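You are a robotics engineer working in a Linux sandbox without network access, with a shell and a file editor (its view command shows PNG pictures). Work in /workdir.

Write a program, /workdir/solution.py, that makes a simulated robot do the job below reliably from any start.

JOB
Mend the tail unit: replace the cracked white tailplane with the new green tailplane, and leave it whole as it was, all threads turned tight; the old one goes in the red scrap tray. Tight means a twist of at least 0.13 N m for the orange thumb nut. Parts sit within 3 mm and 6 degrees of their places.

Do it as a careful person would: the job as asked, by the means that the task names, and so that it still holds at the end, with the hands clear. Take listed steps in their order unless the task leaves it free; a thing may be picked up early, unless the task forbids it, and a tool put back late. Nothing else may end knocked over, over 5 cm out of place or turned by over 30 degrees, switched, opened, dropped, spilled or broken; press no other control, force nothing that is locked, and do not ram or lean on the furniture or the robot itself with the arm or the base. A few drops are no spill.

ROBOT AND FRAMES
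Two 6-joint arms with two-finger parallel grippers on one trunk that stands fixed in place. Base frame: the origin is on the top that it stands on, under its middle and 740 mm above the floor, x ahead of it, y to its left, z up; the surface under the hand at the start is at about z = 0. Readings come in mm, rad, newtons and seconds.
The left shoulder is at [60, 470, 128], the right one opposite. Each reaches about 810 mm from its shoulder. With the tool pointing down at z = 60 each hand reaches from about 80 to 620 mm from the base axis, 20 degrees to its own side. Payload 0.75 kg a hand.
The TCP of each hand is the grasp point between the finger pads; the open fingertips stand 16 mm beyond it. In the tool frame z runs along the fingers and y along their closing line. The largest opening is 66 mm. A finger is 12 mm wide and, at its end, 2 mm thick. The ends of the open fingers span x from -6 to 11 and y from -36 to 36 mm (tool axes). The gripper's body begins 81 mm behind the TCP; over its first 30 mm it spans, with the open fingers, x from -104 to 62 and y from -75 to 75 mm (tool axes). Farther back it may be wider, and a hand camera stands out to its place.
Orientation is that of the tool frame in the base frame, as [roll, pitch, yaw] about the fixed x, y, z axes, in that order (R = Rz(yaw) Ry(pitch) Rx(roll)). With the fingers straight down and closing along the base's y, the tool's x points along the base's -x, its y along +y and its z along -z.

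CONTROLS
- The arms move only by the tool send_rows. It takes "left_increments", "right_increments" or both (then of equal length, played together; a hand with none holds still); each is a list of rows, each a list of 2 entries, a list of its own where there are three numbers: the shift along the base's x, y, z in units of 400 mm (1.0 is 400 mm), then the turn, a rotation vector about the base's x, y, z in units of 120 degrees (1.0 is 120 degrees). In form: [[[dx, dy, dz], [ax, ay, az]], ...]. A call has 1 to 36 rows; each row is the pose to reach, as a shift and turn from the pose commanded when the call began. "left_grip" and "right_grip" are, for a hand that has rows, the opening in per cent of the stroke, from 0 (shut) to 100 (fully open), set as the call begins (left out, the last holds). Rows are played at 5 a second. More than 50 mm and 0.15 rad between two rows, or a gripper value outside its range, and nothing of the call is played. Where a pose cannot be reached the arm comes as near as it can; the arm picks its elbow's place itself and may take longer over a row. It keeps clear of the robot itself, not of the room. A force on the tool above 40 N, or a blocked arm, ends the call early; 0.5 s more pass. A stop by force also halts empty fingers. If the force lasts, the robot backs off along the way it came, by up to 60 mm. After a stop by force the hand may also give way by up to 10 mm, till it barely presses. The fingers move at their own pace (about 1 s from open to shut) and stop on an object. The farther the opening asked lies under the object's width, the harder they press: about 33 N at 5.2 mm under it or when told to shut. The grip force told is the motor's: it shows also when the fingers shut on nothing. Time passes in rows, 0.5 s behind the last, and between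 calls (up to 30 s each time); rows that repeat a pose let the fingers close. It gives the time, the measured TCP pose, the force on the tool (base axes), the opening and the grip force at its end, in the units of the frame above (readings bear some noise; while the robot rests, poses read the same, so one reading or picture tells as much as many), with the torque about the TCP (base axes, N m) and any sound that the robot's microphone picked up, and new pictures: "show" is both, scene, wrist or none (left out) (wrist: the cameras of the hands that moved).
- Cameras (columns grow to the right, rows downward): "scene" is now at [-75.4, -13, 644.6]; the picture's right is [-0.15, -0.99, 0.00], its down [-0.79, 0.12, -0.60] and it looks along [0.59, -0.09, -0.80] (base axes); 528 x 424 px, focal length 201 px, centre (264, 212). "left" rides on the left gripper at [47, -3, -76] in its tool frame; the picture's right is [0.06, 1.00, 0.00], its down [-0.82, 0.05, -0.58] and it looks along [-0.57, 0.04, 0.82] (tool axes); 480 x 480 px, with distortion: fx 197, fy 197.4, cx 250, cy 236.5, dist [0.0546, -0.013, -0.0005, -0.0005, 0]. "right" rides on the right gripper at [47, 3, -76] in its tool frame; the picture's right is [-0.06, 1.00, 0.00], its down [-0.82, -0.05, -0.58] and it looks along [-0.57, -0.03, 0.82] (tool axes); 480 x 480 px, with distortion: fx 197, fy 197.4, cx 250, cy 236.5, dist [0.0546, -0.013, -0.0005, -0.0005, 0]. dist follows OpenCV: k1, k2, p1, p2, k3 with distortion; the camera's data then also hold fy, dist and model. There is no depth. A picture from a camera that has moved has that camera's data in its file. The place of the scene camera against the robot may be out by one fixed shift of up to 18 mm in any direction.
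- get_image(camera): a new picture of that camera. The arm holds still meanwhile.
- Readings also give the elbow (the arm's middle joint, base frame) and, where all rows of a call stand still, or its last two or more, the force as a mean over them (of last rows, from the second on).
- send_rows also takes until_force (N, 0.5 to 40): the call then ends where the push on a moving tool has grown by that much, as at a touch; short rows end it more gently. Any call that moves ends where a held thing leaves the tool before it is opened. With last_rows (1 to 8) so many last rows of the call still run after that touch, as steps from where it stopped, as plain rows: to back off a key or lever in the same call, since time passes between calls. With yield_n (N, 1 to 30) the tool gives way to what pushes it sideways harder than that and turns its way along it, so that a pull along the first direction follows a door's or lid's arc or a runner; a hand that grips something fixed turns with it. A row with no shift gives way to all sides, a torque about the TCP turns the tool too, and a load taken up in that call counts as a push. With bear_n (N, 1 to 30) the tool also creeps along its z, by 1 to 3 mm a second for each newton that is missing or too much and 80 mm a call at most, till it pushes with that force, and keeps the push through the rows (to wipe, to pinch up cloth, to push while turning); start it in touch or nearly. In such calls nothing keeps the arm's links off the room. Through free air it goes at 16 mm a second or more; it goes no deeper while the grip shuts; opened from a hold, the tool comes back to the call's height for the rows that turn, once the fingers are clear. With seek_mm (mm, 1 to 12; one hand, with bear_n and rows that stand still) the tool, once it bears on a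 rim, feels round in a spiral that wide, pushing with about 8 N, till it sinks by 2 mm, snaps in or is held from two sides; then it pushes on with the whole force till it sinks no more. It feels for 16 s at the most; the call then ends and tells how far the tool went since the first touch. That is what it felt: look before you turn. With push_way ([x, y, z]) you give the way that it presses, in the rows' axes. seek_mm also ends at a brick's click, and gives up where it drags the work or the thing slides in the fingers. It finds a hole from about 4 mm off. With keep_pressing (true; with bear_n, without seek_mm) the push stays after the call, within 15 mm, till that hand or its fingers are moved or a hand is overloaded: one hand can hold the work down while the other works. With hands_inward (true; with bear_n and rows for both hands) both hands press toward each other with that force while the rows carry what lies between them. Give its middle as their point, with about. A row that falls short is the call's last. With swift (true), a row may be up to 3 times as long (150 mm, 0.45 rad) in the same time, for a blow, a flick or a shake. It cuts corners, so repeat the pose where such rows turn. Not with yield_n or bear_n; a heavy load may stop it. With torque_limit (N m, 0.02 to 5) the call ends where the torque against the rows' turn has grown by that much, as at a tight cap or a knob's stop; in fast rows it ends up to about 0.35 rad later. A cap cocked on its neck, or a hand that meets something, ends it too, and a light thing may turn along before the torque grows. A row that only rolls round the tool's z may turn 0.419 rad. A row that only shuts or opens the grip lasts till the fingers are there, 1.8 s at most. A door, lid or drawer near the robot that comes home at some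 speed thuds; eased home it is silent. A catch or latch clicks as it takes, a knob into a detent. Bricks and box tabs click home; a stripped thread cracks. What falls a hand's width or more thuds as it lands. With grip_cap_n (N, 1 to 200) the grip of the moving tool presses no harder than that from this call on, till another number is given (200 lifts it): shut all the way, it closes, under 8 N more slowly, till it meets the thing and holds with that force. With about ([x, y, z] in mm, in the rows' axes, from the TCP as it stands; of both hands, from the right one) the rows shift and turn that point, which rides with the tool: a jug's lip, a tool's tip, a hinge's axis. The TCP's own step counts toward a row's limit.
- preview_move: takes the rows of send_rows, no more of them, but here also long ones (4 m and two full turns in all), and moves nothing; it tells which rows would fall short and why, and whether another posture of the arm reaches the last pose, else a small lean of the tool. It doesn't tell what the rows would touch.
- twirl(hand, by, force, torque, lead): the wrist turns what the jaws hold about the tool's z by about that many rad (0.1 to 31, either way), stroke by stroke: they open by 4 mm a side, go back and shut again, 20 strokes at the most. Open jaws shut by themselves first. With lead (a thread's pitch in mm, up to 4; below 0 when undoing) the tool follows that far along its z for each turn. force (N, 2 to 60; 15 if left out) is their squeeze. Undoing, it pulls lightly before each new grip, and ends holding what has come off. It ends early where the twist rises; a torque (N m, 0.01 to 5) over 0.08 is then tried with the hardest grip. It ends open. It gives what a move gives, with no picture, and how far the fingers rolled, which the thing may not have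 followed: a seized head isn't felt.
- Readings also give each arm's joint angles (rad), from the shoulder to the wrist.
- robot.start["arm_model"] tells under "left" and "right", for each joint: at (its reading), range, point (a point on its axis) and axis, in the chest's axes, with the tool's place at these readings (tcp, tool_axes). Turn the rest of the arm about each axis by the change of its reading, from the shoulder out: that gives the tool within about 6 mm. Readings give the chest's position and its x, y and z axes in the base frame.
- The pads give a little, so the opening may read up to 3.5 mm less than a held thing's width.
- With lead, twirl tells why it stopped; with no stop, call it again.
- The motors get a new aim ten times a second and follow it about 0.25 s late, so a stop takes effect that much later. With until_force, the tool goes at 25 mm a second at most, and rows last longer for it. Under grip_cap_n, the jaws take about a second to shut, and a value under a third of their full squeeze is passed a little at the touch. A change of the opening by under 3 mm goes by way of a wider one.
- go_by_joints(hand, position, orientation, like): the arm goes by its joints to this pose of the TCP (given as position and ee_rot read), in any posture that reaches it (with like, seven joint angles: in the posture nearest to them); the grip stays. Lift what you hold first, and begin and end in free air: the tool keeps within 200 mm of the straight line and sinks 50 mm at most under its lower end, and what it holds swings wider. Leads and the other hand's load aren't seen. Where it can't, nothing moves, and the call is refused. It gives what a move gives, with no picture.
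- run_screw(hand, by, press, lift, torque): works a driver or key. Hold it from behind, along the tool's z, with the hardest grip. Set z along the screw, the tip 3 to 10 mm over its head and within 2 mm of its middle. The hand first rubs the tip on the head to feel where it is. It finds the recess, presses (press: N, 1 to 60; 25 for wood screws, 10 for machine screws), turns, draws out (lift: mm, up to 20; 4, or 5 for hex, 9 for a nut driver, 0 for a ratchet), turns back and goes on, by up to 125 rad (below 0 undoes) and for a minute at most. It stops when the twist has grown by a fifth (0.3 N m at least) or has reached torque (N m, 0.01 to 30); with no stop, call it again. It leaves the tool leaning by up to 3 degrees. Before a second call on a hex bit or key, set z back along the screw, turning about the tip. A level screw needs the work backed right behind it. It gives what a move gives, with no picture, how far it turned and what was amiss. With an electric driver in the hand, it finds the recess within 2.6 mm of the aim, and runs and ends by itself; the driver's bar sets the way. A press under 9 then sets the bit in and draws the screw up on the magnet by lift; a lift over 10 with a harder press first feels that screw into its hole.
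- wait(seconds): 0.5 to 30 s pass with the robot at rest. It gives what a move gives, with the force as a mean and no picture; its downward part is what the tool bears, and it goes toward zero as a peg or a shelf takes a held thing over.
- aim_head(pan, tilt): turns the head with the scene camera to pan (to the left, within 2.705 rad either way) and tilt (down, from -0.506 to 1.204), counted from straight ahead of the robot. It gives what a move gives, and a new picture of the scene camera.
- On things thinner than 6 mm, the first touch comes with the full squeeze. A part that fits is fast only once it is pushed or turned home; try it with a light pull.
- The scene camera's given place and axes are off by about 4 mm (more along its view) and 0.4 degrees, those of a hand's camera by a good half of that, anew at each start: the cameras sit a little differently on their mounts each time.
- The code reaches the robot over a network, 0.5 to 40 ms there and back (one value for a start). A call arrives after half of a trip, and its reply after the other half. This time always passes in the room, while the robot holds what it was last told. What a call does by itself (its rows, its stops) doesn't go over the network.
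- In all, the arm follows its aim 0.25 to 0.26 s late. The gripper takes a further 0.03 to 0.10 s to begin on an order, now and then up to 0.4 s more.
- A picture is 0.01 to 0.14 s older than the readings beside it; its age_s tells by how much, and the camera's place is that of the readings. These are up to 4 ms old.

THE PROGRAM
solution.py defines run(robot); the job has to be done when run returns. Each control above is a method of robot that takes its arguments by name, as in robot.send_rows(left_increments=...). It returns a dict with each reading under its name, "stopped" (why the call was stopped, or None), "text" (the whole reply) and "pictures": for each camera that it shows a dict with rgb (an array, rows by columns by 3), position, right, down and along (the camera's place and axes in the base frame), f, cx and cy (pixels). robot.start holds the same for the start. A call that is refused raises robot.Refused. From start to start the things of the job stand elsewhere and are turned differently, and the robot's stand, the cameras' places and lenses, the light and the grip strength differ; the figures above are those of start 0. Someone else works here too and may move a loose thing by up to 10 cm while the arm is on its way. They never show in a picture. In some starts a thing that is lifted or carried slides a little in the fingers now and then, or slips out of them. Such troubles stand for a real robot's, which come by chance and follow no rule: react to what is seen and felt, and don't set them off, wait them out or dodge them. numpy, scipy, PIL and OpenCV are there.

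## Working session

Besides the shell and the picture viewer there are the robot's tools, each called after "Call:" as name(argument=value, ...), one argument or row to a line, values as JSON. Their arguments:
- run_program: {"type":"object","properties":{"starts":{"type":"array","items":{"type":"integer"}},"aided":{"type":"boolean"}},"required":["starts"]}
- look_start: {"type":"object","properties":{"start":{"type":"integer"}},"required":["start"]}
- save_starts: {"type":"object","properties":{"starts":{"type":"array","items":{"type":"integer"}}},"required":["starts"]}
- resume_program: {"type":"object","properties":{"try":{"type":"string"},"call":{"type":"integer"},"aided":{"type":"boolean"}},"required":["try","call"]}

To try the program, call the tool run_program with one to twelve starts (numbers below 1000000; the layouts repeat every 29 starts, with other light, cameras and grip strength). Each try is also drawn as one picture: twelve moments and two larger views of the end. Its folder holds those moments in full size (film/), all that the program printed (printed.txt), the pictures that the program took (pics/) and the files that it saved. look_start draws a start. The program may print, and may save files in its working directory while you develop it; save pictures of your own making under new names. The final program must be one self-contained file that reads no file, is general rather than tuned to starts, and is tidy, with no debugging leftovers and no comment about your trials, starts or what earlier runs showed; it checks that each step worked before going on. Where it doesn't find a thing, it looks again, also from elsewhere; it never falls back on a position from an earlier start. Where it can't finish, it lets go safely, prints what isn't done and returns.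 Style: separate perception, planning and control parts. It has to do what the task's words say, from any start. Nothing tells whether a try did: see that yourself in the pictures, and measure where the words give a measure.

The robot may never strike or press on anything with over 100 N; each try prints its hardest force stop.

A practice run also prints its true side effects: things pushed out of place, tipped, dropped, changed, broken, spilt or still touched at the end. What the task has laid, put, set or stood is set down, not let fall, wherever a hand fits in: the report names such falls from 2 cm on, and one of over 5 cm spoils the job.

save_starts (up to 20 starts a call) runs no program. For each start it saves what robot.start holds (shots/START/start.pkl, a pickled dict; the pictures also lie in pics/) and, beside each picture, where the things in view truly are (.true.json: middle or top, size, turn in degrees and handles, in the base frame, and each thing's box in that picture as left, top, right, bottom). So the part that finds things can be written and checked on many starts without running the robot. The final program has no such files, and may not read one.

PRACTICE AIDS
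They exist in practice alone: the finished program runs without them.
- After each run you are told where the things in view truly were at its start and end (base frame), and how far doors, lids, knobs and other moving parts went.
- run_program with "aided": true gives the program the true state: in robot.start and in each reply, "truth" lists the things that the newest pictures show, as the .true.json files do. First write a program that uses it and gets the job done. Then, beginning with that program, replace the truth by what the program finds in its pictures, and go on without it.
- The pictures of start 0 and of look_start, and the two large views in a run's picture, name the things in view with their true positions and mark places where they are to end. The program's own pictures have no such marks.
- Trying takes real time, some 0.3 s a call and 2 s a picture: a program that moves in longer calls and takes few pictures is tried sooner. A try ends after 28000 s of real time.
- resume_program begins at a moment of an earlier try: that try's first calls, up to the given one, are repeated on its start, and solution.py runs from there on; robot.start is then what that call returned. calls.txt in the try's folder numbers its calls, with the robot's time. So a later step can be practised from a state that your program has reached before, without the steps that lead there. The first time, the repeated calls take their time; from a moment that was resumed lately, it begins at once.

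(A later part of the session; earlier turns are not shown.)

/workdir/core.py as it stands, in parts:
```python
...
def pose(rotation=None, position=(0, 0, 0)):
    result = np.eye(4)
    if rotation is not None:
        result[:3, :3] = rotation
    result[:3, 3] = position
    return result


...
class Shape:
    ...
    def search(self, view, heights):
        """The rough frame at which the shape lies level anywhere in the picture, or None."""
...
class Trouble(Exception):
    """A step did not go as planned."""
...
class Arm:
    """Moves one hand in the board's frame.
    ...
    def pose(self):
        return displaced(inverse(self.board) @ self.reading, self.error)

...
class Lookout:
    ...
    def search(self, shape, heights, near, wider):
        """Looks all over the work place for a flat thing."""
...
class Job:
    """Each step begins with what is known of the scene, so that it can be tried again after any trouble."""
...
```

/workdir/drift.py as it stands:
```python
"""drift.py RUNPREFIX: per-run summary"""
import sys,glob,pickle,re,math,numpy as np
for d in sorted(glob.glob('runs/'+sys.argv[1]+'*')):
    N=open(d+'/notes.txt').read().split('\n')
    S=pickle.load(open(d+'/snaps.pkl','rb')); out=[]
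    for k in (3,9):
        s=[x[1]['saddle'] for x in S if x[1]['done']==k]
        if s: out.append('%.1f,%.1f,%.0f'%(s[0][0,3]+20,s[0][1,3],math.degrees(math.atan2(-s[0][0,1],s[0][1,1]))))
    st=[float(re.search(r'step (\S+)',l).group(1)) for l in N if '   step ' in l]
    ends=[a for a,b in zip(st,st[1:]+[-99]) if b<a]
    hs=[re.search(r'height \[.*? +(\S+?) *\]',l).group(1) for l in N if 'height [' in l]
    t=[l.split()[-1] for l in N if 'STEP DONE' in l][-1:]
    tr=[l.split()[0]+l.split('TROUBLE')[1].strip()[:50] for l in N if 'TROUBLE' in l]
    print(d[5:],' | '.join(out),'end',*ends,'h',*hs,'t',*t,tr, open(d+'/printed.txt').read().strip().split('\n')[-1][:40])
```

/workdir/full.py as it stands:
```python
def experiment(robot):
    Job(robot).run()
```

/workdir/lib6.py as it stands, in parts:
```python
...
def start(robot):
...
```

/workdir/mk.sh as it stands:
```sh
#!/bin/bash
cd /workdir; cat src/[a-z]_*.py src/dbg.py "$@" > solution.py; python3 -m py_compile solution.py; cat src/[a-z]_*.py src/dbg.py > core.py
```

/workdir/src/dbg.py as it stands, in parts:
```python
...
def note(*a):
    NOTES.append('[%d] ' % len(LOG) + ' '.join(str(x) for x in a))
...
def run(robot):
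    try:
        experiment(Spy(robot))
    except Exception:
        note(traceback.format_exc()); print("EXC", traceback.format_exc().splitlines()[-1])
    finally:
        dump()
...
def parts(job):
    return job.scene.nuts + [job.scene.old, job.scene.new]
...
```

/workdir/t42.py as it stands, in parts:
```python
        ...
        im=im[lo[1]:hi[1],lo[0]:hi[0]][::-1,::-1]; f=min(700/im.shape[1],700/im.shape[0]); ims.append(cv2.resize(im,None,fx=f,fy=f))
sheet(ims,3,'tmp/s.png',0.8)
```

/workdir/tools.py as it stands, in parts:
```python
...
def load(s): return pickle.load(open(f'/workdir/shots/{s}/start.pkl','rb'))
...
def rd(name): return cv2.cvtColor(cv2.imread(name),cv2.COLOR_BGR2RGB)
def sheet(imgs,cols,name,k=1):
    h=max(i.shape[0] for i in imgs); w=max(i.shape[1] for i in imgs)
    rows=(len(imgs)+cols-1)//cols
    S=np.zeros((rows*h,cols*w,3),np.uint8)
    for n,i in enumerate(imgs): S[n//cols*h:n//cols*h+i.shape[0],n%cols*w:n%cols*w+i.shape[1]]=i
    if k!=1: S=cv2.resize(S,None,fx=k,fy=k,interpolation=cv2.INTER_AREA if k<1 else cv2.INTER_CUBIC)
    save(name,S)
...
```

Call:
run_program(
  starts=[30,31,32,33,34,35,36,37,38,39,40,41],
  aided=true,
)

```text
start 30: the program ran to its end; ended at 642 s after 308 calls; force stops 0; side effects: none; picture: runs/025_start30/film.png
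truly, at the start (base frame, mm): new green tailplane middle [345.0, 250.0, 33.0], turned -90.0 degrees; orange thumb nut middle [270.0, 26.0, 93.0], turned -90.0 degrees; orange thumb nut middle [270.0, -26.0, 93.0], turned -90.0 degrees; cracked white tailplane middle [270.0, 0.0, 82.0], turned -90.0 degrees; tail scrap top [365.0, -235.0, 13.0], turned -90.0 degrees; red scrap tray middle [365.0, -235.0, 24.0], turned -90.0 degrees; tail boom middle [276.0, 0.0, 78.0], turned -90.0 degrees; tail repair board middle [290.0, 0.0, 15.0], turned -90.0 degrees; tail leaflet middle [556.0, -60.0, 133.0], turned -91.0 degrees
truly, at the end (base frame, mm): new green tailplane middle [270.0, -3.0, 82.0], turned -91.0 degrees; orange thumb nut middle [271.0, 24.0, 93.0], turned -80.0 degrees; orange thumb nut middle [270.0, -28.0, 93.0], turned 175.0 degrees; cracked white tailplane middle [363.0, -233.0, 17.0], turned -89.0 degrees; tail scrap top [365.0, -235.0, 13.0], turned -90.0 degrees; red scrap tray middle [365.0, -235.0, 24.0], turned -90.0 degrees; tail boom middle [277.0, -2.0, 78.0], turned -91.0 degrees; tail repair board middle [290.0, 0.0, 15.0], turned -90.0 degrees; tail leaflet middle [556.0, -60.0, 133.0], turned -91.0 degrees
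The tail unit is mended.

start 31: the program ran to its end; ended at 636 s after 316 calls; force stops 0; side effects: none; picture: runs/025_start31/film.png
truly, at the start (base frame, mm): new green tailplane middle [295.0, 250.0, 33.0], turned -90.0 degrees; orange thumb nut middle [220.0, 26.0, 93.0], turned -90.0 degrees; orange thumb nut middle [220.0, -26.0, 93.0], turned -90.0 degrees; cracked white tailplane middle [220.0, 0.0, 82.0], turned -90.0 degrees; tail scrap top [315.0, -235.0, 13.0], turned -90.0 degrees; red scrap tray middle [315.0, -235.0, 24.0], turned -90.0 degrees; tail leaflet middle [508.0, -22.0, 133.0], turned -90.0 degrees; tail boom middle [226.0, 0.0, 78.0], turned -90.0 degrees; tail repair board middle [240.0, 0.0, 15.0], turned -90.0 degrees
truly, at the end (base frame, mm): new green tailplane middle [221.0, -2.0, 82.0], turned -92.0 degrees; orange thumb nut middle [222.0, 24.0, 93.0], turned -57.0 degrees; orange thumb nut middle [221.0, -28.0, 93.0], turned 173.0 degrees; cracked white tailplane middle [314.0, -234.0, 17.0], turned -89.0 degrees; tail scrap top [315.0, -235.0, 13.0], turned -90.0 degrees; red scrap tray middle [315.0, -235.0, 24.0], turned -90.0 degrees; tail boom middle [228.0, -2.0, 78.0], turned -92.0 degrees; tail repair board middle [240.0, 0.0, 15.0], turned -90.0 degrees; tail leaflet middle [508.0, -22.0, 133.0], turned -90.0 degrees
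The tail unit is mended.

start 32: the program ran to its end; ended at 603 s after 292 calls; force stops 0; side effects: none; picture: runs/025_start32/film.png
truly, at the start (base frame, mm): new green tailplane middle [395.0, 200.0, 33.0], turned -90.0 degrees; orange thumb nut middle [320.0, -24.0, 93.0], turned -90.0 degrees; orange thumb nut middle [320.0, -76.0, 93.0], turned -90.0 degrees; cracked white tailplane middle [320.0, -50.0, 82.0], turned -90.0 degrees; tail scrap top [415.0, -285.0, 13.0], turned -90.0 degrees; tail boom middle [326.0, -50.0, 78.0], turned -90.0 degrees; tail repair board middle [340.0, -50.0, 15.0], turned -90.0 degrees; red scrap tray middle [415.0, -285.0, 24.0], turned -90.0 degrees; tail leaflet middle [598.0, -34.0, 133.0], turned -92.0 degrees
truly, at the end (base frame, mm): new green tailplane middle [325.0, -47.0, 82.0], turned -87.0 degrees; orange thumb nut middle [323.0, -21.0, 93.0], turned 175.0 degrees; orange thumb nut middle [326.0, -73.0, 93.0], turned -176.0 degrees; cracked white tailplane middle [416.0, -281.0, 17.0], turned -90.0 degrees; tail scrap top [416.0, -284.0, 13.0], turned -90.0 degrees; red scrap tray middle [416.0, -284.0, 24.0], turned -90.0 degrees; tail boom middle [331.0, -47.0, 78.0], turned -87.0 degrees; tail repair board middle [340.0, -49.0, 15.0], turned -90.0 degrees; tail leaflet middle [598.0, -34.0, 133.0], turned -92.0 degrees
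The tail unit is mended.

start 33: the program ran to its end; ended at 622 s after 302 calls; force stops 0; side effects: none; picture: runs/025_start33/film.png
truly, at the start (base frame, mm): new green tailplane middle [395.0, 300.0, 33.0], turned -90.0 degrees; orange thumb nut middle [320.0, 76.0, 93.0], turned -90.0 degrees; orange thumb nut middle [320.0, 24.0, 93.0], turned -90.0 degrees; cracked white tailplane middle [320.0, 50.0, 82.0], turned -90.0 degrees; tail scrap top [415.0, -185.0, 13.0], turned -90.0 degrees; red scrap tray middle [415.0, -185.0, 24.0], turned -90.0 degrees; tail boom middle [326.0, 50.0, 78.0], turned -90.0 degrees; tail repair board middle [340.0, 50.0, 15.0], turned -90.0 degrees; tail leaflet middle [599.0, 86.0, 133.0], turned -90.0 degrees
truly, at the end (base frame, mm): new green tailplane middle [325.0, 54.0, 82.0], turned -92.0 degrees; orange thumb nut middle [326.0, 79.0, 93.0], turned -98.0 degrees; orange thumb nut middle [324.0, 27.0, 93.0], turned -121.0 degrees; cracked white tailplane middle [416.0, -183.0, 17.0], turned -90.0 degrees; tail scrap top [415.0, -185.0, 13.0], turned -90.0 degrees; red scrap tray middle [415.0, -185.0, 24.0], turned -90.0 degrees; tail boom middle [331.0, 53.0, 78.0], turned -92.0 degrees; tail repair board middle [340.0, 50.0, 15.0], turned -90.0 degrees; tail leaflet middle [599.0, 86.0, 133.0], turned -90.0 degrees
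The tail unit is mended.

start 34: the program ran to its end; ended at 639 s after 317 calls; force stops 0; side effects: none; picture: runs/025_start34/film.png
truly, at the start (base frame, mm): new green tailplane middle [345.0, 250.0, 33.0], turned -90.0 degrees; orange thumb nut middle [270.0, 26.0, 93.0], turned -90.0 degrees; orange thumb nut middle [270.0, -26.0, 93.0], turned -90.0 degrees; cracked white tailplane middle [270.0, 0.0, 82.0], turned -90.0 degrees; tail scrap top [365.0, -235.0, 13.0], turned -90.0 degrees; red scrap tray middle [365.0, -235.0, 24.0], turned -90.0 degrees; tail boom middle [276.0, 0.0, 78.0], turned -90.0 degrees; tail repair board middle [290.0, 0.0, 15.0], turned -90.0 degrees; tail leaflet middle [553.0, -56.0, 133.0], turned -88.0 degrees
truly, at the end (base frame, mm): new green tailplane middle [271.0, -2.0, 82.0], turned -91.0 degrees; orange thumb nut middle [271.0, 24.0, 93.0], turned -78.0 degrees; orange thumb nut middle [270.0, -28.0, 93.0], turned 158.0 degrees; cracked white tailplane middle [366.0, -234.0, 17.0], turned -90.0 degrees; tail scrap top [365.0, -235.0, 13.0], turned -90.0 degrees; red scrap tray middle [365.0, -235.0, 24.0], turned -90.0 degrees; tail boom middle [277.0, -2.0, 78.0], turned -91.0 degrees; tail repair board middle [290.0, 0.0, 15.0], turned -90.0 degrees; tail leaflet middle [553.0, -56.0, 133.0], turned -88.0 degrees
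The tail unit is mended.

start 35: the program ran to its end; ended at 611 s after 296 calls; force stops 0; side effects: none; picture: runs/025_start35/film.png
truly, at the start (base frame, mm): new green tailplane middle [395.0, 300.0, 33.0], turned -90.0 degrees; orange thumb nut middle [320.0, 76.0, 93.0], turned -90.0 degrees; orange thumb nut middle [320.0, 24.0, 93.0], turned -90.0 degrees; cracked white tailplane middle [320.0, 50.0, 82.0], turned -90.0 degrees; tail scrap top [415.0, -185.0, 13.0], turned -90.0 degrees; red scrap tray middle [415.0, -185.0, 24.0], turned -90.0 degrees; tail boom middle [326.0, 50.0, 78.0], turned -90.0 degrees; tail repair board middle [340.0, 50.0, 15.0], turned -90.0 degrees; tail leaflet middle [598.0, 16.0, 133.0], turned -91.0 degrees
truly, at the end (base frame, mm): new green tailplane middle [323.0, 53.0, 82.0], turned -90.0 degrees; orange thumb nut middle [323.0, 78.0, 93.0], turned -91.0 degrees; orange thumb nut middle [323.0, 26.0, 93.0], turned -70.0 degrees; cracked white tailplane middle [415.0, -185.0, 17.0], turned -90.0 degrees; tail scrap top [415.0, -185.0, 13.0], turned -90.0 degrees; red scrap tray middle [415.0, -185.0, 24.0], turned -90.0 degrees; tail boom middle [329.0, 52.0, 78.0], turned -90.0 degrees; tail repair board middle [340.0, 50.0, 15.0], turned -90.0 degrees; tail leaflet middle [598.0, 16.0, 133.0], turned -91.0 degrees
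The tail unit is mended.

start 36: the program ran to its end; ended at 604 s after 286 calls; force stops 0; side effects: none; picture: runs/025_start36/film.png
truly, at the start (base frame, mm): new green tailplane middle [395.0, 200.0, 33.0], turned -90.0 degrees; orange thumb nut middle [320.0, -24.0, 93.0], turned -90.0 degrees; orange thumb nut middle [320.0, -76.0, 93.0], turned -90.0 degrees; cracked white tailplane middle [320.0, -50.0, 82.0], turned -90.0 degrees; tail scrap top [415.0, -285.0, 13.0], turned -90.0 degrees; tail boom middle [326.0, -50.0, 78.0], turned -90.0 degrees; tail repair board middle [340.0, -50.0, 15.0], turned -90.0 degrees; red scrap tray middle [415.0, -285.0, 24.0], turned -90.0 degrees; tail leaflet middle [615.0, -3.0, 133.0], turned -89.0 degrees
truly, at the end (base frame, mm): new green tailplane middle [323.0, -48.0, 82.0], turned -89.0 degrees; orange thumb nut middle [323.0, -22.0, 93.0], turned 156.0 degrees; orange thumb nut middle [324.0, -74.0, 93.0], turned 170.0 degrees; cracked white tailplane middle [415.0, -282.0, 17.0], turned -89.0 degrees; tail scrap top [415.0, -284.0, 13.0], turned -90.0 degrees; red scrap tray middle [415.0, -284.0, 24.0], turned -90.0 degrees; tail boom middle [330.0, -48.0, 78.0], turned -89.0 degrees; tail repair board middle [340.0, -49.0, 15.0], turned -90.0 degrees; tail leaflet middle [615.0, -3.0, 133.0], turned -89.0 degrees
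The tail unit is mended.

start 37: the program ran to its end; ended at 618 s after 302 calls; force stops 0; side effects: none; picture: runs/025_start37/film.png
truly, at the start (base frame, mm): new green tailplane middle [345.0, 250.0, 33.0], turned -90.0 degrees; orange thumb nut middle [270.0, 26.0, 93.0], turned -90.0 degrees; orange thumb nut middle [270.0, -26.0, 93.0], turned -90.0 degrees; cracked white tailplane middle [270.0, 0.0, 82.0], turned -90.0 degrees; tail scrap top [365.0, -235.0, 13.0], turned -90.0 degrees; tail boom middle [276.0, 0.0, 78.0], turned -90.0 degrees; tail repair board middle [290.0, 0.0, 15.0], turned -90.0 degrees; red scrap tray middle [365.0, -235.0, 24.0], turned -90.0 degrees; tail leaflet middle [551.0, -9.0, 133.0], turned -92.0 degrees
truly, at the end (base frame, mm): new green tailplane middle [272.0, 0.0, 82.0], turned -91.0 degrees; orange thumb nut middle [272.0, 25.0, 93.0], turned -53.0 degrees; orange thumb nut middle [271.0, -27.0, 93.0], turned 176.0 degrees; cracked white tailplane middle [367.0, -233.0, 17.0], turned -90.0 degrees; tail scrap top [365.0, -235.0, 13.0], turned -90.0 degrees; red scrap tray middle [365.0, -235.0, 24.0], turned -90.0 degrees; tail boom middle [278.0, -1.0, 78.0], turned -91.0 degrees; tail repair board middle [290.0, 0.0, 15.0], turned -90.0 degrees; tail leaflet middle [551.0, -9.0, 133.0], turned -92.0 degrees
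The tail unit is mended.

start 38: the program ran to its end; ended at 633 s after 315 calls; force stops 0; side effects: none; picture: runs/025_start38/film.png
truly, at the start (base frame, mm): new green tailplane middle [295.0, 250.0, 33.0], turned -90.0 degrees; orange thumb nut middle [220.0, 26.0, 93.0], turned -90.0 degrees; orange thumb nut middle [220.0, -26.0, 93.0], turned -90.0 degrees; cracked white tailplane middle [220.0, 0.0, 82.0], turned -90.0 degrees; tail scrap top [315.0, -235.0, 13.0], turned -90.0 degrees; red scrap tray middle [315.0, -235.0, 24.0], turned -90.0 degrees; tail leaflet middle [510.0, 32.0, 133.0], turned -91.0 degrees; tail boom middle [226.0, 0.0, 78.0], turned -90.0 degrees; tail repair board middle [240.0, 0.0, 15.0], turned -90.0 degrees
truly, at the end (base frame, mm): new green tailplane middle [222.0, 1.0, 82.0], turned -89.0 degrees; orange thumb nut middle [221.0, 28.0, 93.0], turned -53.0 degrees; orange thumb nut middle [222.0, -24.0, 93.0], turned 173.0 degrees; cracked white tailplane middle [315.0, -235.0, 17.0], turned -90.0 degrees; tail scrap top [315.0, -235.0, 13.0], turned -90.0 degrees; red scrap tray middle [315.0, -235.0, 24.0], turned -90.0 degrees; tail boom middle [228.0, 2.0, 78.0], turned -89.0 degrees; tail repair board middle [240.0, 0.0, 15.0], turned -90.0 degrees; tail leaflet middle [510.0, 32.0, 133.0], turned -91.0 degrees
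The tail unit is mended.

start 39: the program ran to its end; ended at 631 s after 323 calls; force stops 0; side effects: none; picture: runs/025_start39/film.png
truly, at the start (base frame, mm): new green tailplane middle [395.0, 200.0, 33.0], turned -90.0 degrees; orange thumb nut middle [320.0, -24.0, 93.0], turned -90.0 degrees; orange thumb nut middle [320.0, -76.0, 93.0], turned -90.0 degrees; cracked white tailplane middle [320.0, -50.0, 82.0], turned -90.0 degrees; tail scrap top [415.0, -285.0, 13.0], turned -90.0 degrees; tail boom middle [326.0, -50.0, 78.0], turned -90.0 degrees; tail repair board middle [340.0, -50.0, 15.0], turned -90.0 degrees; tail leaflet middle [612.0, -63.0, 133.0], turned -90.0 degrees; red scrap tray middle [415.0, -285.0, 24.0], turned -90.0 degrees
truly, at the end (base frame, mm): new green tailplane middle [322.0, -51.0, 82.0], turned -90.0 degrees; orange thumb nut middle [322.0, -25.0, 93.0], turned 174.0 degrees; orange thumb nut middle [322.0, -77.0, 93.0], turned 175.0 degrees; cracked white tailplane middle [413.0, -282.0, 17.0], turned -90.0 degrees; tail scrap top [415.0, -284.0, 13.0], turned -90.0 degrees; red scrap tray middle [415.0, -284.0, 24.0], turned -90.0 degrees; tail boom middle [329.0, -51.0, 78.0], turned -90.0 degrees; tail repair board middle [340.0, -49.0, 15.0], turned -90.0 degrees; tail leaflet middle [612.0, -63.0, 133.0], turned -90.0 degrees
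The tail unit is mended.

start 40: the program ran to its end; ended at 613 s after 293 calls; force stops 0; side effects: none; picture: runs/025_start40/film.png
truly, at the start (base frame, mm): new green tailplane middle [345.0, 250.0, 33.0], turned -90.0 degrees; orange thumb nut middle [270.0, 26.0, 93.0], turned -90.0 degrees; orange thumb nut middle [270.0, -26.0, 93.0], turned -90.0 degrees; cracked white tailplane middle [270.0, 0.0, 82.0], turned -90.0 degrees; tail scrap top [365.0, -235.0, 13.0], turned -90.0 degrees; tail boom middle [276.0, 0.0, 78.0], turned -90.0 degrees; tail repair board middle [290.0, 0.0, 15.0], turned -90.0 degrees; red scrap tray middle [365.0, -235.0, 24.0], turned -90.0 degrees; tail leaflet middle [553.0, 33.0, 133.0], turned -91.0 degrees
truly, at the end (base frame, mm): new green tailplane middle [273.0, -2.0, 82.0], turned -90.0 degrees; orange thumb nut middle [273.0, 23.0, 93.0], turned -59.0 degrees; orange thumb nut middle [273.0, -29.0, 93.0], turned 153.0 degrees; cracked white tailplane middle [363.0, -234.0, 17.0], turned -90.0 degrees; tail scrap top [365.0, -235.0, 13.0], turned -90.0 degrees; red scrap tray middle [365.0, -235.0, 24.0], turned -90.0 degrees; tail boom middle [279.0, -3.0, 78.0], turned -90.0 degrees; tail repair board middle [290.0, 0.0, 15.0], turned -90.0 degrees; tail leaflet middle [553.0, 33.0, 133.0], turned -91.0 degrees
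The tail unit is mended.

start 41: the program ran to its end; ended at 610 s after 299 calls; force stops 0; side effects: none; picture: runs/025_start41/film.png
truly, at the start (base frame, mm): new green tailplane middle [345.0, 250.0, 33.0], turned -90.0 degrees; orange thumb nut middle [270.0, 26.0, 93.0], turned -90.0 degrees; orange thumb nut middle [270.0, -26.0, 93.0], turned -90.0 degrees; cracked white tailplane middle [270.0, 0.0, 82.0], turned -90.0 degrees; tail scrap top [365.0, -235.0, 13.0], turned -90.0 degrees; red scrap tray middle [365.0, -235.0, 24.0], turned -90.0 degrees; tail boom middle [276.0, 0.0, 78.0], turned -90.0 degrees; tail repair board middle [290.0, 0.0, 15.0], turned -90.0 degrees; tail leaflet middle [561.0, 3.0, 133.0], turned -89.0 degrees
truly, at the end (base frame, mm): new green tailplane middle [273.0, 0.0, 82.0], turned -87.0 degrees; orange thumb nut middle [272.0, 26.0, 93.0], turned -53.0 degrees; orange thumb nut middle [275.0, -26.0, 93.0], turned 179.0 degrees; cracked white tailplane middle [367.0, -233.0, 17.0], turned -90.0 degrees; tail scrap top [365.0, -235.0, 13.0], turned -90.0 degrees; red scrap tray middle [365.0, -235.0, 24.0], turned -90.0 degrees; tail boom middle [280.0, 0.0, 78.0], turned -87.0 degrees; tail repair board middle [290.0, 0.0, 15.0], turned -90.0 degrees; tail leaflet middle [561.0, 3.0, 133.0], turned -89.0 degrees
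The tail unit is mended.
```

```bash
cd /workdir; python3 drift.py 025
```

```text
025_start30 -0.3,-1.9,-0 | 0.1,-2.8,-1 end 0.65 1.35 h 100.36 98.37 t 642.5 [] The tail unit is mended.
025_start31 1.0,-2.6,-1 | 1.1,-2.7,-2 end 0.85 0.9 h 100.4 98.77 t 636.2 [] The tail unit is mended.
025_start32 1.6,-2.3,2 | 4.4,1.3,3 end 0.45 0.65 h 99.71 99.41 t 603.3 [] The tail unit is mended.
025_start33 4.6,4.1,-2 | 4.7,3.2,-3 end 0.65 0.6 h 99. 99.56 t 621.8 [] The tail unit is mended.
025_start34 -1.0,-2.1,-0 | 0.0,-2.4,-1 end 1.05 0.65 h 99.74 99.66 t 639.5 [] The tail unit is mended.
025_start35 1.7,4.2,1 | 2.6,2.5,0 end 0.85 0.95 h 99.42 99.55 t 610.9 [] The tail unit is mended.
025_start36 1.5,-1.7,0 | 2.8,0.9,1 end 0.7 1.0 h 100.81 100.73 t 604.3 [] The tail unit is mended.
025_start37 -0.1,-1.0,-0 | 1.1,-1.3,-1 end 0.7 0.9 h 100.28 99.4 t 617.7 [] The tail unit is mended.
025_start38 0.1,1.4,1 | 0.9,1.4,0 end 0.9 0.8 h 100.41 99.62 t 633.2 [] The tail unit is mended.
025_start39 0.7,-4.7,-1 | 2.3,-2.4,0 end 0.65 0.7 h 101.25 100.87 t 630.8 [] The tail unit is mended.
025_start40 1.7,-2.5,0 | 2.5,-3.1,-0 end 1.15 0.55 h 100.43 99.69 t 613.0 [] The tail unit is mended.
025_start41 2.0,-0.8,3 | 3.1,-0.9,3 end 0.7 1.05 h 99.29 98.69 t 609.8 [] The tail unit is mended.
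```

```bash
cd /workdir && cat > odd.py <<'E'
import sys,glob,re,numpy as np
for d in sorted(sum([glob.glob('runs/'+a+'*') for a in sys.argv[1:]],[])):
    for l in open(d+'/notes.txt'):
        m=re.search(r' d \[(.*?)\]',l); odd=False
        if m:
            v=np.abs(np.array(m.group(1).split(),float)).max()
            odd = v>(1.6 if 'load' in l else 3.2)
        if ' None share' in l or 'UNLOC' in l or 'TROUBLE' in l or 'mount False' in l: odd=True
        m=re.search(r'probe (\S+)',l)
        if m and float(m.group(1))<3.4: odd=True
        if odd: print(d[5:], re.sub(r' +',' ',l.strip())[:150])
E
python3 odd.py 023 024 025
```

```text
023_start4 [125] load green l [-18.88 8.01 116.19] [5.1 1.3 2.7] d [ 0.1 -0.2 -3.3] share 0.98 ([-19.0, 9.0, 113.0], -87.0, 5)
023_start4 [286] see green l [-14.63 14.7 86. ] [-0. -0. 4.] d [-0.7 4.9 -0. ] share 0.71 alt 0.71 0.71 ([-14.0, 11.0, 82.0], -86.0, 0)
024_start28 [89] load nut l [-34.88 220.63 40.79] [-0.3 0.2 -1.1] d [ 1.8 -0.1 0.1] share 0.88 ([-35.0, 221.0, 34.0], -27.0, 1)
024_start28 [103] load white r [ 74.21 -231.36 167.35] [-2.1 0.8 0.6] d [-0.1 0.2 -1.8] share 0.79 alt 0.79 0.79 ([74.0, -232.0, 164.0], -90.0, 2)
024_start28 [143] load nut r [ -5.03 -27.51 127.45] [-0.2 -0.3 -0.2] d [-0.1 0.1 -2.2] share 0.79 alt 0.79 0.79 ([-5.0, -27.0, 121.0], -158.0, 0)
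024_start4 [122] load green l [-16.98 5.59 95.95] [ 0.9 -1.5 2.6] d [ 0. -0.6 -3.2] share 0.95 ([-17.0, 6.0, 92.0], -87.0, 2)
024_start4 [138] load nut l [ -3.77 -18.94 123.58] [ 0.3 1.4 -1.6] d [-2.4 0.2 -7.1] share 0.81 alt 0.00 0.81 ([-4.0, -19.0, 117.0], -24.0, 2)
024_start4 [290] see green l [-11.98 7.59 86. ] [-0. -0. -2.7] d [-0.6 5.1 -0. ] share 0.62 alt 0.62 0.61 ([-11.0, 3.0, 82.0], -92.0, 0)
024_start7 [42] load nut r [ -32.08 -219.04 40.39] [0.1 0.1 0.2] d [1.7 0.2 1.2] share 0.98 ([-32.0, -219.0, 34.0], -152.0, 0)
024_start9 [44] load nut r [ -34.67 -220.01 38.5 ] [0.1 0.5 1. ] d [ 1.9 -0.1 0.2] share 0.96 ([-35.0, -219.0, 32.0], -158.0, 0)
024_start9 [92] load nut l [-32.58 219.86 38.49] [ 0.5 -0.2 0.9] d [ 2. -0.1 0.1] share 0.94 ([-33.0, 220.0, 32.0], -24.0, 1)
024_start9 [277] see green l [-20.2 4.94 86. ] [-0. -0. -0.2] d [-0.7 5.2 -0. ] share 0.66 alt 0.66 0.66 ([-20.0, 1.0, 82.0], -90.0, 0)
025_start30 [107] see tray r [ 74.8 -233.97 38.44] [ 0. -0. -179.9] d [ -7.8 -11.3 -0.6] share 0.85 alt 0.68 0.68 ([75.0, -235.0, 24.0], -90.0, 0)
025_start31 [315] see green l [-19.06 2.31 86. ] [-0. -0. -1.9] d [-0.5 5.1 -0. ] share 0.70 alt 0.70 0.68 ([-19.0, -2.0, 82.0], -92.0, 0)
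025_start32 [51] load nut r [ -32.34 -219.22 36.87] [-0.1 0.1 -0.2] d [ 1.8 0.1 -0.8] share 0.88 ([-32.0, -219.0, 31.0], -155.0, 1)
025_start33 [301] see green l [-15.46 8.14 86. ] [-0. 0. -2.6] d [-0.3 4.9 -0. ] share 0.60 alt 0.60 0.64 ([-15.0, 4.0, 82.0], -92.0, 0)
025_start34 [316] see green l [-19.55 3.7 86. ] [-0. 0. -0.8] d [0.1 6.1 0. ] share 0.70 alt 0.70 0.71 ([-19.0, -2.0, 82.0], -91.0, 0)
025_start37 [301] see green l [-18.27 3.8 86. ] [-0. -0. -1.5] d [ 0.1 5.1 -0. ] share 0.64 alt 0.64 0.64 ([-18.0, 0.0, 82.0], -91.0, 0)
025_start38 [56] load nut r [ -34.04 -220.33 37.23] [0.1 0.3 1. ] d [ 1.9 -0.1 0.1] share 0.88 ([-34.0, -220.0, 31.0], -158.0, 1)
025_start38 [139] load green l [-16.53 9.91 115.13] [ 8.1 -0.1 0.8] d [ 0.1 -0. -4.9] share 1.00 ([-16.0, 11.0, 112.0], -89.0, 8)
025_start38 [140] load green l UNLOCATED [-19.53 2.18 106.2 ] [0.3 0.2 1.1] d [ 0. -0. -0.] share 1.00 ([-19.0, 2.0, 102.0], -89.0, 0)
025_start38 [144] load green l UNLOCATED [-19.78 1.04 101.6 ] [-0.6 -0.3 1. ] d [ 0. -0. 0.] share 1.00 ([-19.0, 1.0, 98.0], -89.0, 1)
025_start38 [314] see green l [-18.56 6.6 86. ] [-0. -0. 0.2] d [ 0.1 5.2 -0. ] share 0.63 alt 0.63 0.63 ([-18.0, 1.0, 82.0], -89.0, 0)
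025_start39 [155] load nut r [ -9.4 -29.55 127.54] [ 0.6 0.2 -0.2] d [-0.2 0. -2. ] share 0.90 ([-9.0, -29.0, 120.0], -158.0, 2)
025_start39 [158] probe 2.7 r at [-19.35 -29.6 117.95] tilt [0.44 0.56] yaw -0.6 miss [-0.31 -0.27 3.14] [-0.74 0.43 -0.07] F [1.4, 0.4, 7.9] Mz -0.01 w 18.4 None
025_start40 [110] see tray r [ 74.6 -233.55 37.98] [ 0. 0. -179.9] d [ 3.2 -7.2 -1. ] share 0.85 alt 0.72 0.72 ([75.0, -235.0, 24.0], -90.0, 0)
025_start40 [292] see green l [-17.22 1.91 86. ] [-0. 0. -0.5] d [-0. 5. 0.] share 0.72 alt 0.72 0.72 ([-17.0, -2.0, 82.0], -90.0, 0)
```

```bash
cd /workdir && cat > mkfinal.sh <<'E'
#!/bin/bash
cd /workdir; cat src/[a-z]_*.py | grep -v '#D$' > solution.py; python3 -m py_compile solution.py; wc -l solution.py; awk 'length>120{print FILENAME": "FNR": "length}' solution.py
E
chmod +x mkfinal.sh; ./mkfinal.sh; grep -h "search scrap" runs/025*/notes.txt | sed 's/  */ /g' | cut -c1-170
```

```text
1630 solution.py
solution.py: 750: 121
solution.py: 825: 121
solution.py: 899: 123
solution.py: 923: 121
[9] search scrap tray True [ 72.5 -237.5 39. ] [ -0. -0. -180.] 1.10 None 0.57
[10] search scrap tray True [ 70. -222.5 39. ] [ -0. -0. -180.] 0.75 None 0.58
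[11] search scrap tray False [ 85. -220. 39.] [ -0. -0. -180.] 1.27 [ 82.62 -222.66 39. ] [ 0. 0. -179.49] 0.68
[10] search scrap tray True [ 72.5 -235. 39. ] [ -0. -0. -180.] 1.10 [ 76.13 -235.46 39. ] [ 0. -0. 179.97] 0.82
[8] search scrap tray True [ 72.5 -237.5 39. ] [ -0. -0. -180.] 1.09 [ 76.35 -235.54 39. ] [ 0. -0. 179.97] 0.71
[8] search scrap tray True [ 72.5 -235. 39. ] [ -0. -0. -180.] 1.10 None 0.56
[9] search scrap tray True [ 70. -230. 39.] [ -0. -0. -180.] 0.75 [ 74.77 -231.66 39. ] [ 0. -0. 179.99] 0.61
[8] search scrap tray True [ 72.5 -237.5 39. ] [ -0. -0. -180.] 1.10 [ 76.17 -235.49 39. ] [ -0. 0. -179.98] 0.77
[9] search scrap tray True [ 72.5 -237.5 39. ] [ -0. -0. -180.] 1.08 [ 76.2 -235.7 39. ] [ 0. -0. 179.96] 0.64
[8] search scrap tray True [ 70. -237.5 39. ] [ -0. -0. -180.] 1.09 [ 76.29 -235.48 39. ] [ 0. -0. 179.99] 0.74
[8] search scrap tray True [ 72.5 -237.5 39. ] [ -0. -0. -180.] 1.10 [ 76.41 -235.39 39. ] [ 0. -0. 179.97] 0.80
[10] search scrap tray True [ 72.5 -235. 39. ] [ -0. -0. -180.] 1.11 [ 76.24 -235.52 39. ] [ -0. 0. -180.] 0.67
[8] search scrap tray True [ 72.5 -237.5 39. ] [ -0. -0. -180.] 1.11 [ 76.15 -235.35 39. ] [ 0. -0. 179.98] 0.86
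[8] search scrap tray True [ 72.5 -235. 39. ] [ -0. -0. -180.] 1.10 None 0.60
[9] search scrap tray True [ 70. -227.5 39. ] [ -0. -0. -180.] 0.78 None 0.56
[10] search scrap tray False [ 72.5 -225. 39. ] [ -0. -0. -180.] 1.29 [ 71.36 -226.32 39. ] [ 0. 0. -179.68] 0.72
[8] search scrap tray True [ 72.5 -237.5 39. ] [ -0. -0. -180.] 1.10 [ 76.39 -235.62 39. ] [ 0. -0. 179.94] 0.66
```

Call:
run_program(
  starts=[101,102],
)

```text
start 101: the program ran to its end; ended at 630 s after 305 calls; force stops 0; side effects: none; picture: runs/026_start101/film.png
truly, at the start (base frame, mm): new green tailplane middle [345.0, 250.0, 33.0], turned -90.0 degrees; orange thumb nut middle [270.0, 26.0, 93.0], turned -90.0 degrees; orange thumb nut middle [270.0, -26.0, 93.0], turned -90.0 degrees; cracked white tailplane middle [270.0, 0.0, 82.0], turned -90.0 degrees; tail scrap top [365.0, -235.0, 13.0], turned -90.0 degrees; red scrap tray middle [365.0, -235.0, 24.0], turned -90.0 degrees; tail boom middle [276.0, 0.0, 78.0], turned -90.0 degrees; tail repair board middle [290.0, 0.0, 15.0], turned -90.0 degrees; tail leaflet middle [556.0, -58.0, 133.0], turned -90.0 degrees
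truly, at the end (base frame, mm): new green tailplane middle [271.0, -1.0, 82.0], turned -92.0 degrees; orange thumb nut middle [273.0, 24.0, 93.0], turned -53.0 degrees; orange thumb nut middle [271.0, -28.0, 93.0], turned 177.0 degrees; cracked white tailplane middle [364.0, -232.0, 17.0], turned -89.0 degrees; tail scrap top [365.0, -235.0, 13.0], turned -90.0 degrees; red scrap tray middle [365.0, -235.0, 24.0], turned -90.0 degrees; tail boom middle [278.0, -2.0, 78.0], turned -91.0 degrees; tail repair board middle [290.0, 0.0, 15.0], turned -90.0 degrees; tail leaflet middle [556.0, -58.0, 133.0], turned -90.0 degrees
The tail unit is mended.

start 102: the program ran to its end; ended at 642 s after 307 calls; force stops 0; side effects: none; picture: runs/026_start102/film.png
truly, at the start (base frame, mm): new green tailplane middle [345.0, 250.0, 33.0], turned -90.0 degrees; orange thumb nut middle [270.0, 26.0, 93.0], turned -90.0 degrees; orange thumb nut middle [270.0, -26.0, 93.0], turned -90.0 degrees; cracked white tailplane middle [270.0, 0.0, 82.0], turned -90.0 degrees; tail scrap top [365.0, -235.0, 13.0], turned -90.0 degrees; tail boom middle [276.0, 0.0, 78.0], turned -90.0 degrees; tail repair board middle [290.0, 0.0, 15.0], turned -90.0 degrees; red scrap tray middle [365.0, -235.0, 24.0], turned -90.0 degrees; tail leaflet middle [554.0, 45.0, 133.0], turned -89.0 degrees
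truly, at the end (base frame, mm): new green tailplane middle [272.0, 1.0, 82.0], turned -90.0 degrees; orange thumb nut middle [271.0, 27.0, 93.0], turned -12.0 degrees; orange thumb nut middle [271.0, -25.0, 93.0], turned 178.0 degrees; cracked white tailplane middle [366.0, -233.0, 17.0], turned -90.0 degrees; tail scrap top [365.0, -235.0, 13.0], turned -90.0 degrees; red scrap tray middle [365.0, -235.0, 24.0], turned -90.0 degrees; tail boom middle [278.0, 1.0, 78.0], turned -90.0 degrees; tail repair board middle [290.0, 0.0, 15.0], turned -90.0 degrees; tail leaflet middle [554.0, 45.0, 133.0], turned -89.0 degrees
Trouble: the thumb nut is not where it was expected
The tail unit is mended.
```

```bash
cd /workdir && ./mk.sh full.py; cat data.py tools.py; cat runs/026_start102/calls.txt | head -3 | cut -c1-200
```

```text
from core import *
from tools import *
import json,glob,os
np.set_printoptions(precision=2, suppress=True, linewidth=200)
def board(s):
    t=json.load(open(f'/workdir/shots/{s%29}/pics/000_scene.true.json'))['things']
    b=[x for x in t if 'board' in x['name']][0]['centre']; return flat([b[0],b[1],0])
def views(run,locate=True):
    """(index, side, view, reply) of all hand pictures of a run"""
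    s=int(run.rstrip('/').split('start')[1].split('_')[0]); B=board(s)
    L=pickle.load(open(run+'/log.pkl','rb')); out=[]
    for i,e in enumerate(L):
        r=e[-1]
        if not isinstance(r,dict): continue
        for c,p in (r.get('pictures') or {}).items():
            if c=='scene': continue
            v=View(p); v.pose=inverse(B)@v.pose; v.located=False
            if locate:
                f=GridFit(v).solve()
                if f is not None: v.pose=f; v.located=True
            out.append((i,c,v,r))
    return out
def startviews(s):
    st=load(s); out=[]
    for c in ('left','right'):
        v=View(st['pictures'][c]); v.pose=inverse(board(s))@v.pose; f=GridFit(v).solve(); v.located=f is not None
        if v.located: v.pose=f
        out.append((0,c,v,st))
    return out
def ortho(v,centre,z,half,res=0.25):
    xs=np.arange(half[0],-half[0],-res)+centre[0]; ys=np.arange(half[1],-half[1],-res)+centre[1]
    X,Y=np.meshgrid(xs,ys,indexing='ij'); P=np.stack([X,Y,np.full_like(X,z)],-1)
    px=v.project(P).astype(np.float32)
    return np.clip(cv2.remap(v.image,px[...,0],px[...,1],cv2.INTER_CUBIC),0,255).astype(np.uint8)
import cv2, numpy as np, pickle, json
def load(s): return pickle.load(open(f'/workdir/shots/{s}/start.pkl','rb'))
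def up(img, k, box=None):
    if box is not None:
        img=img[box[1]:box[3],box[0]:box[2]]
    return cv2.resize(img,None,fx=k,fy=k,interpolation=cv2.INTER_CUBIC)
def save(name,rgb): cv2.imwrite(name, cv2.cvtColor(np.ascontiguousarray(rgb),cv2.COLOR_RGB2BGR))
def rd(name): return cv2.cvtColor(cv2.imread(name),cv2.COLOR_BGR2RGB)
def sheet(imgs,cols,name,k=1):
    h=max(i.shape[0] for i in imgs); w=max(i.shape[1] for i in imgs)
    rows=(len(imgs)+cols-1)//cols
    S=np.zeros((rows*h,cols*w,3),np.uint8)
    for n,i in enumerate(imgs): S[n//cols*h:n//cols*h+i.shape[0],n%cols*w:n%cols*w+i.shape[1]]=i
    if k!=1: S=cv2.resize(S,None,fx=k,fy=k,interpolation=cv2.INTER_AREA if k<1 else cv2.INTER_CUBIC)
    save(name,S)
def plot(series,name,W=1400,Hh=170,labels=None):
    ims=[]
    for k,ss in enumerate(series):
        im=np.full((Hh,W,3),255,np.uint8)
        ss=[np.asarray(s,float) for s in ss]
        lo=min(np.nanmin(s) for s in ss); hi=max(np.nanmax(s) for s in ss)+1e-9
        for s,c in zip(ss,[(255,0,0),(0,0,255),(0,150,0),(0,0,0)]):
            pts=np.column_stack([60+np.arange(len(s))*(W-70)/max(1,len(s)-1),Hh-8-(s-lo)/(hi-lo)*(Hh-16)]).astype(int)
            cv2.polylines(im,[pts],False,c,1,cv2.LINE_AA)
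            for p in pts: cv2.circle(im,tuple(int(x) for x in p),2,c,-1)
        cv2.putText(im,'%.4g'%hi,(0,14),0,0.45,(0,0,0)); cv2.putText(im,'%.4g'%lo,(0,Hh-6),0,0.45,(0,0,0))
        if labels: cv2.putText(im,labels[k],(0,Hh//2),0,0.5,(0,0,0))
        im[-1]=0; ims.append(im)
    sheet(ims,1,name)
1 0.9 s go_by_joints
2 1.7 s send_rows
3 3.8 s send_rows
```

Call:
run_program(
  starts=[102],
  aided=true,
)

```text
start 102: the program ran to its end; ended at 632 s after 311 calls; force stops 0; side effects: none; picture: runs/027_start102/film.png
truly, at the start (base frame, mm): new green tailplane middle [345.0, 250.0, 33.0], turned -90.0 degrees; orange thumb nut middle [270.0, 26.0, 93.0], turned -90.0 degrees; orange thumb nut middle [270.0, -26.0, 93.0], turned -90.0 degrees; cracked white tailplane middle [270.0, 0.0, 82.0], turned -90.0 degrees; tail scrap top [365.0, -235.0, 13.0], turned -90.0 degrees; tail boom middle [276.0, 0.0, 78.0], turned -90.0 degrees; tail repair board middle [290.0, 0.0, 15.0], turned -90.0 degrees; red scrap tray middle [365.0, -235.0, 24.0], turned -90.0 degrees; tail leaflet middle [554.0, 45.0, 133.0], turned -89.0 degrees
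truly, at the end (base frame, mm): new green tailplane middle [271.0, 1.0, 82.0], turned -90.0 degrees; orange thumb nut middle [271.0, 27.0, 93.0], turned -55.0 degrees; orange thumb nut middle [272.0, -25.0, 93.0], turned 161.0 degrees; cracked white tailplane middle [366.0, -233.0, 17.0], turned -90.0 degrees; tail scrap top [365.0, -235.0, 13.0], turned -90.0 degrees; red scrap tray middle [365.0, -235.0, 24.0], turned -90.0 degrees; tail boom middle [278.0, 1.0, 78.0], turned -90.0 degrees; tail repair board middle [290.0, 0.0, 15.0], turned -90.0 degrees; tail leaflet middle [554.0, 45.0, 133.0], turned -89.0 degrees
The tail unit is mended.
```

```bash
cd /workdir && python3 drift.py 027; python3 odd.py 027
```

```text
027_start102 -0.2,-0.8,0 | 0.9,-0.1,-0 end 0.95 0.9 h 101.25 98.69 t 632.1 [] The tail unit is mended.
027_start102 [161] probe 2.2 r at [-18.85 -25.1 116.3 ] tilt [0.27 0.33] yaw 0.3 miss [-0.55 -1.05 2.51] [-0.35 0.29 -0.04] F [0.3, 1.7, 7.0] Mz 0.0 w 18.4 None t 
027_start102 [249] load nut l [ -7.41 26.32 123.75] [ 0.3 0.9 -0.9] d [-0.6 0.2 -4.1] share 0.81 alt 0.81 0.81 ([-7.0, 27.0, 117.0], -23.0, 1)
027_start102 [310] see green l [-19.68 5.52 86. ] [-0. -0. -0.3] d [-0.9 5.7 -0. ] share 0.63 alt 0.63 0.67 ([-19.0, 1.0, 82.0], -90.0, 0)
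```

```bash
cd /workdir && grep -n "go_by" runs/026_start102/calls.txt; ls runs/026_start102/pics | grep png | wc -l;  ls runs/026_start102/pics | grep png | tr '\n' ' ' | cut -c1-1500
```

```text
1:1 0.9 s go_by_joints
4:4 4.5 s go_by_joints
225:225 483.5 s go_by_joints
227:227 485.4 s go_by_joints
85
000_left.png 000_right.png 000_scene.png 002_left.png 005_right.png 008_right.png 009_left.png 012_right.png 013_right.png 021_right.png 026_right.png 033_right.png 039_right.png 043_right.png 048_right.png 052_right.png 056_right.png 059_right.png 063_right.png 068_left.png 069_left.png 076_left.png 080_left.png 084_left.png 088_left.png 094_left.png 100_left.png 104_left.png 106_left.png 108_left.png 112_left.png 115_right.png 118_right.png 121_right.png 122_right.png 125_right.png 126_right.png 129_right.png 132_right.png 134_right.png 141_right.png 144_right.png 146_right.png 149_right.png 154_left.png 156_left.png 159_left.png 161_left.png 162_left.png 165_left.png 167_left.png 168_left.png 171_left.png 174_right.png 177_right.png 180_right.png 184_right.png 185_right.png 191_right.png 193_right.png 196_right.png 201_right.png 206_right.png 214_right.png 218_right.png 225_right.png 257_right.png 260_left.png 262_left.png 270_left.png 271_left.png 272_left.png 274_left.png 276_left.png 281_left.png 282_left.png 288_left.png 290_left.png 294_left.png 299_left.png 303_left.png 308_left.png 314_left.png 323_left.png 352_left.png 
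```

```bash
cd /workdir && sed -n '185,232p' runs/026_start102/calls.txt | awk '{printf "%s:%s ",$1,$2}'; python3 - <<'E'
from tools import *
ims=[]
for n in ['214_right','218_right','225_right','257_right','260_left','262_left']:
    im=np.ascontiguousarray(rd('runs/026_start102/pics/'+n+'.png')[::-1,::-1]); cv2.putText(im,n,(4,16),0,0.55,(255,255,0),2); ims.append(im)
sheet(ims,3,'tmp/s.png')
E
python3 -c "
import json;d=json.load(open('/workdir/runs/026_start102/pics/257_right.json'));print(d)"
```

```text
185:419.2 186:423.7 187:424.8 188:425.7 189:426.6 190:427.6 191:428.5 192:429.7 193:431.2 194:432.8 195:434.3 196:435.9 197:437.4 198:439.0 199:440.5 200:442.1 201:443.6 202:445.2 203:446.7 204:448.3 205:449.8 206:451.4 207:452.9 208:454.5 209:456.0 210:457.6 211:459.1 212:460.6 213:462.2 214:463.7 215:464.9 216:466.6 217:468.3 218:471.6 219:473.6 220:474.7 221:476.9 222:478.2 223:479.8 224:482.7 225:483.5 226:484.6 227:485.4 228:487.6 229:490.3 230:492.6 231:496.2 232:498.4 {'position': [223.4, -39.7, 219.5], 'right': [-0.3176, 0.9481, 0.0117], 'down': [0.771, 0.2511, 0.5852], 'along': [0.552, 0.1949, -0.8108], 'f': 197.0, 'cx': 250.0, 'cy': 236.5, 'fy': 197.4, 'dist': [0.0546, -0.013, -0.0005, -0.0005, 0], 'model': 'radial', 'age_s': 0.046}
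```

View /workdir/tmp/s.png

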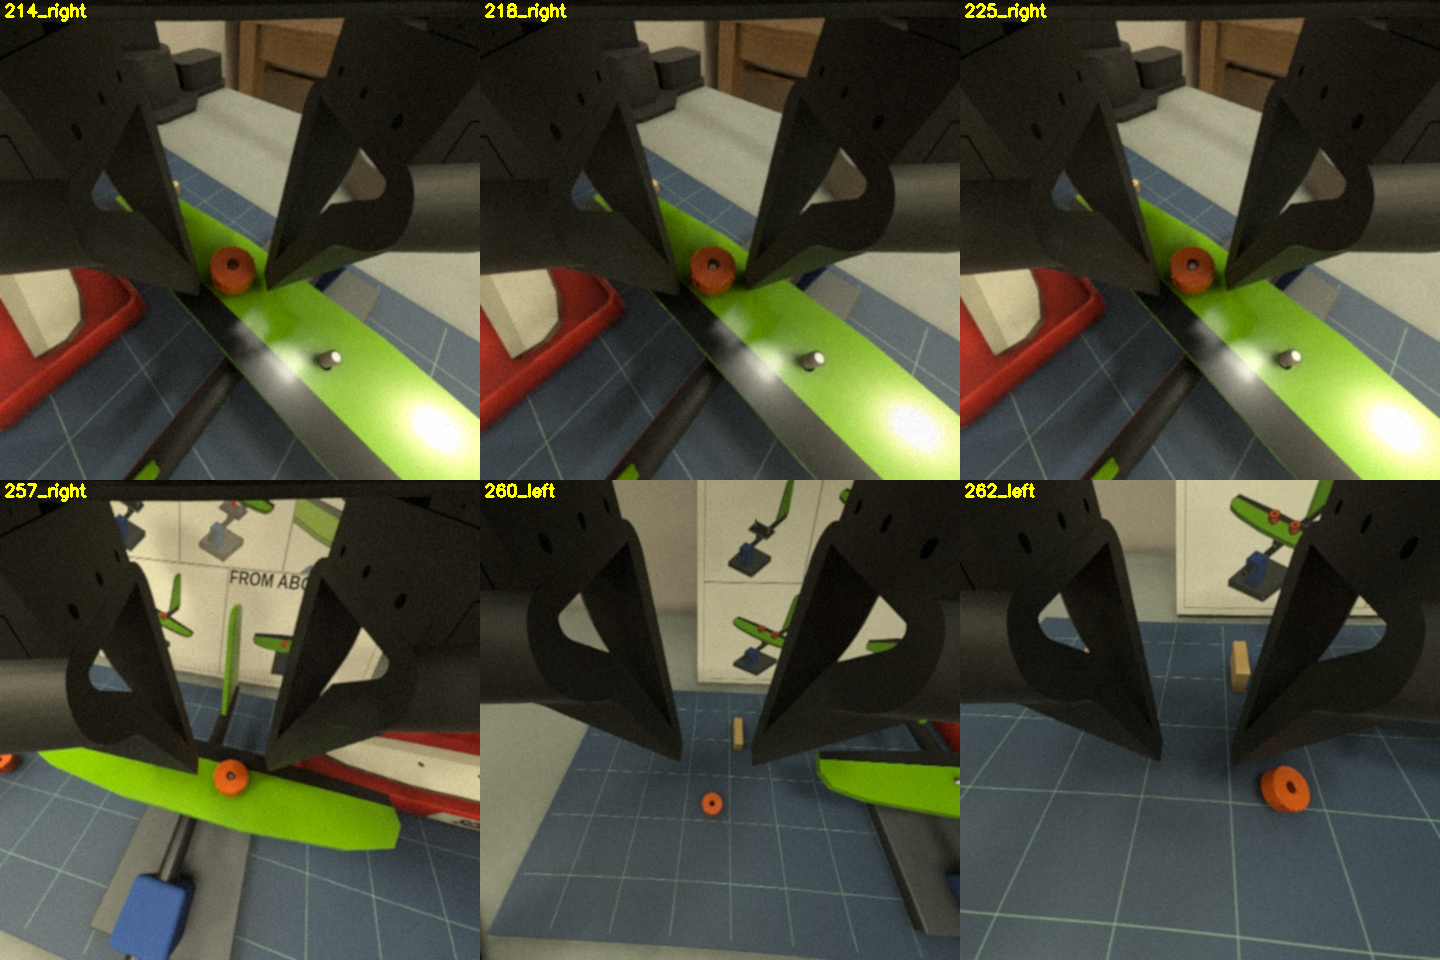

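```bash
cd /workdir && cat > inj.py <<'E'
import zlib
def experiment(robot):
    rng = np.random.default_rng(zlib.crc32(robot.start['pictures']['left']['rgb'].tobytes()) + SEED)
    job = Job(robot); P = parts(job)
    plan = {}
    for key, p in WANT.items():
        if rng.random() < p: plan[key] = int(rng.integers(1, 5))
    note('PLAN', plan)
    orig = Arm.play
    def play(self, commands, opening=None, look=False, **options):
        if self.load is not None and len(commands) > 2 and opening is None:
            i = P.index(self.load)
            key = ['rnut', 'lnut', 'white', 'green'][i] + ('' if i > 1 else 'B' if job.scene.fitted is job.scene.new else 'A')
            if key in plan:
                plan[key] -= 1
                if plan[key] == 0:
                    del plan[key]
                    m = int(rng.integers(1, len(commands)))
                    orig(self, commands[:m]); orig(self, [self.command], opening=self.opening + 8); orig(self, [self.command] * 3, opening=0)
                    note('INJECT', key, 'at', self.pose[:3, 3])
                    self.command = self.angles
                    raise Trouble('injected slip')
        return orig(self, commands, opening, look, **options)
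    Arm.play = play
    job.run()
E
echo "SEED=0; WANT=dict(rnutA=0.3,lnutA=0.3,white=0.4,green=0.4,rnutB=0.3,lnutB=0.3)" > cfg.py; ./mk.sh cfg.py inj.py
sed -i "s/if 'TROUBLE' in l\]/if 'TROUBLE' in l and 'injected' not in l or 'INJECT' in l]/; s/l.split('TROUBLE')\[1\].strip()\[:50\]/re.sub(' +',' ',re.split('TROUBLE|INJECT',l)[1].strip())[:45]/" drift.py
```

```text
(no output)
```

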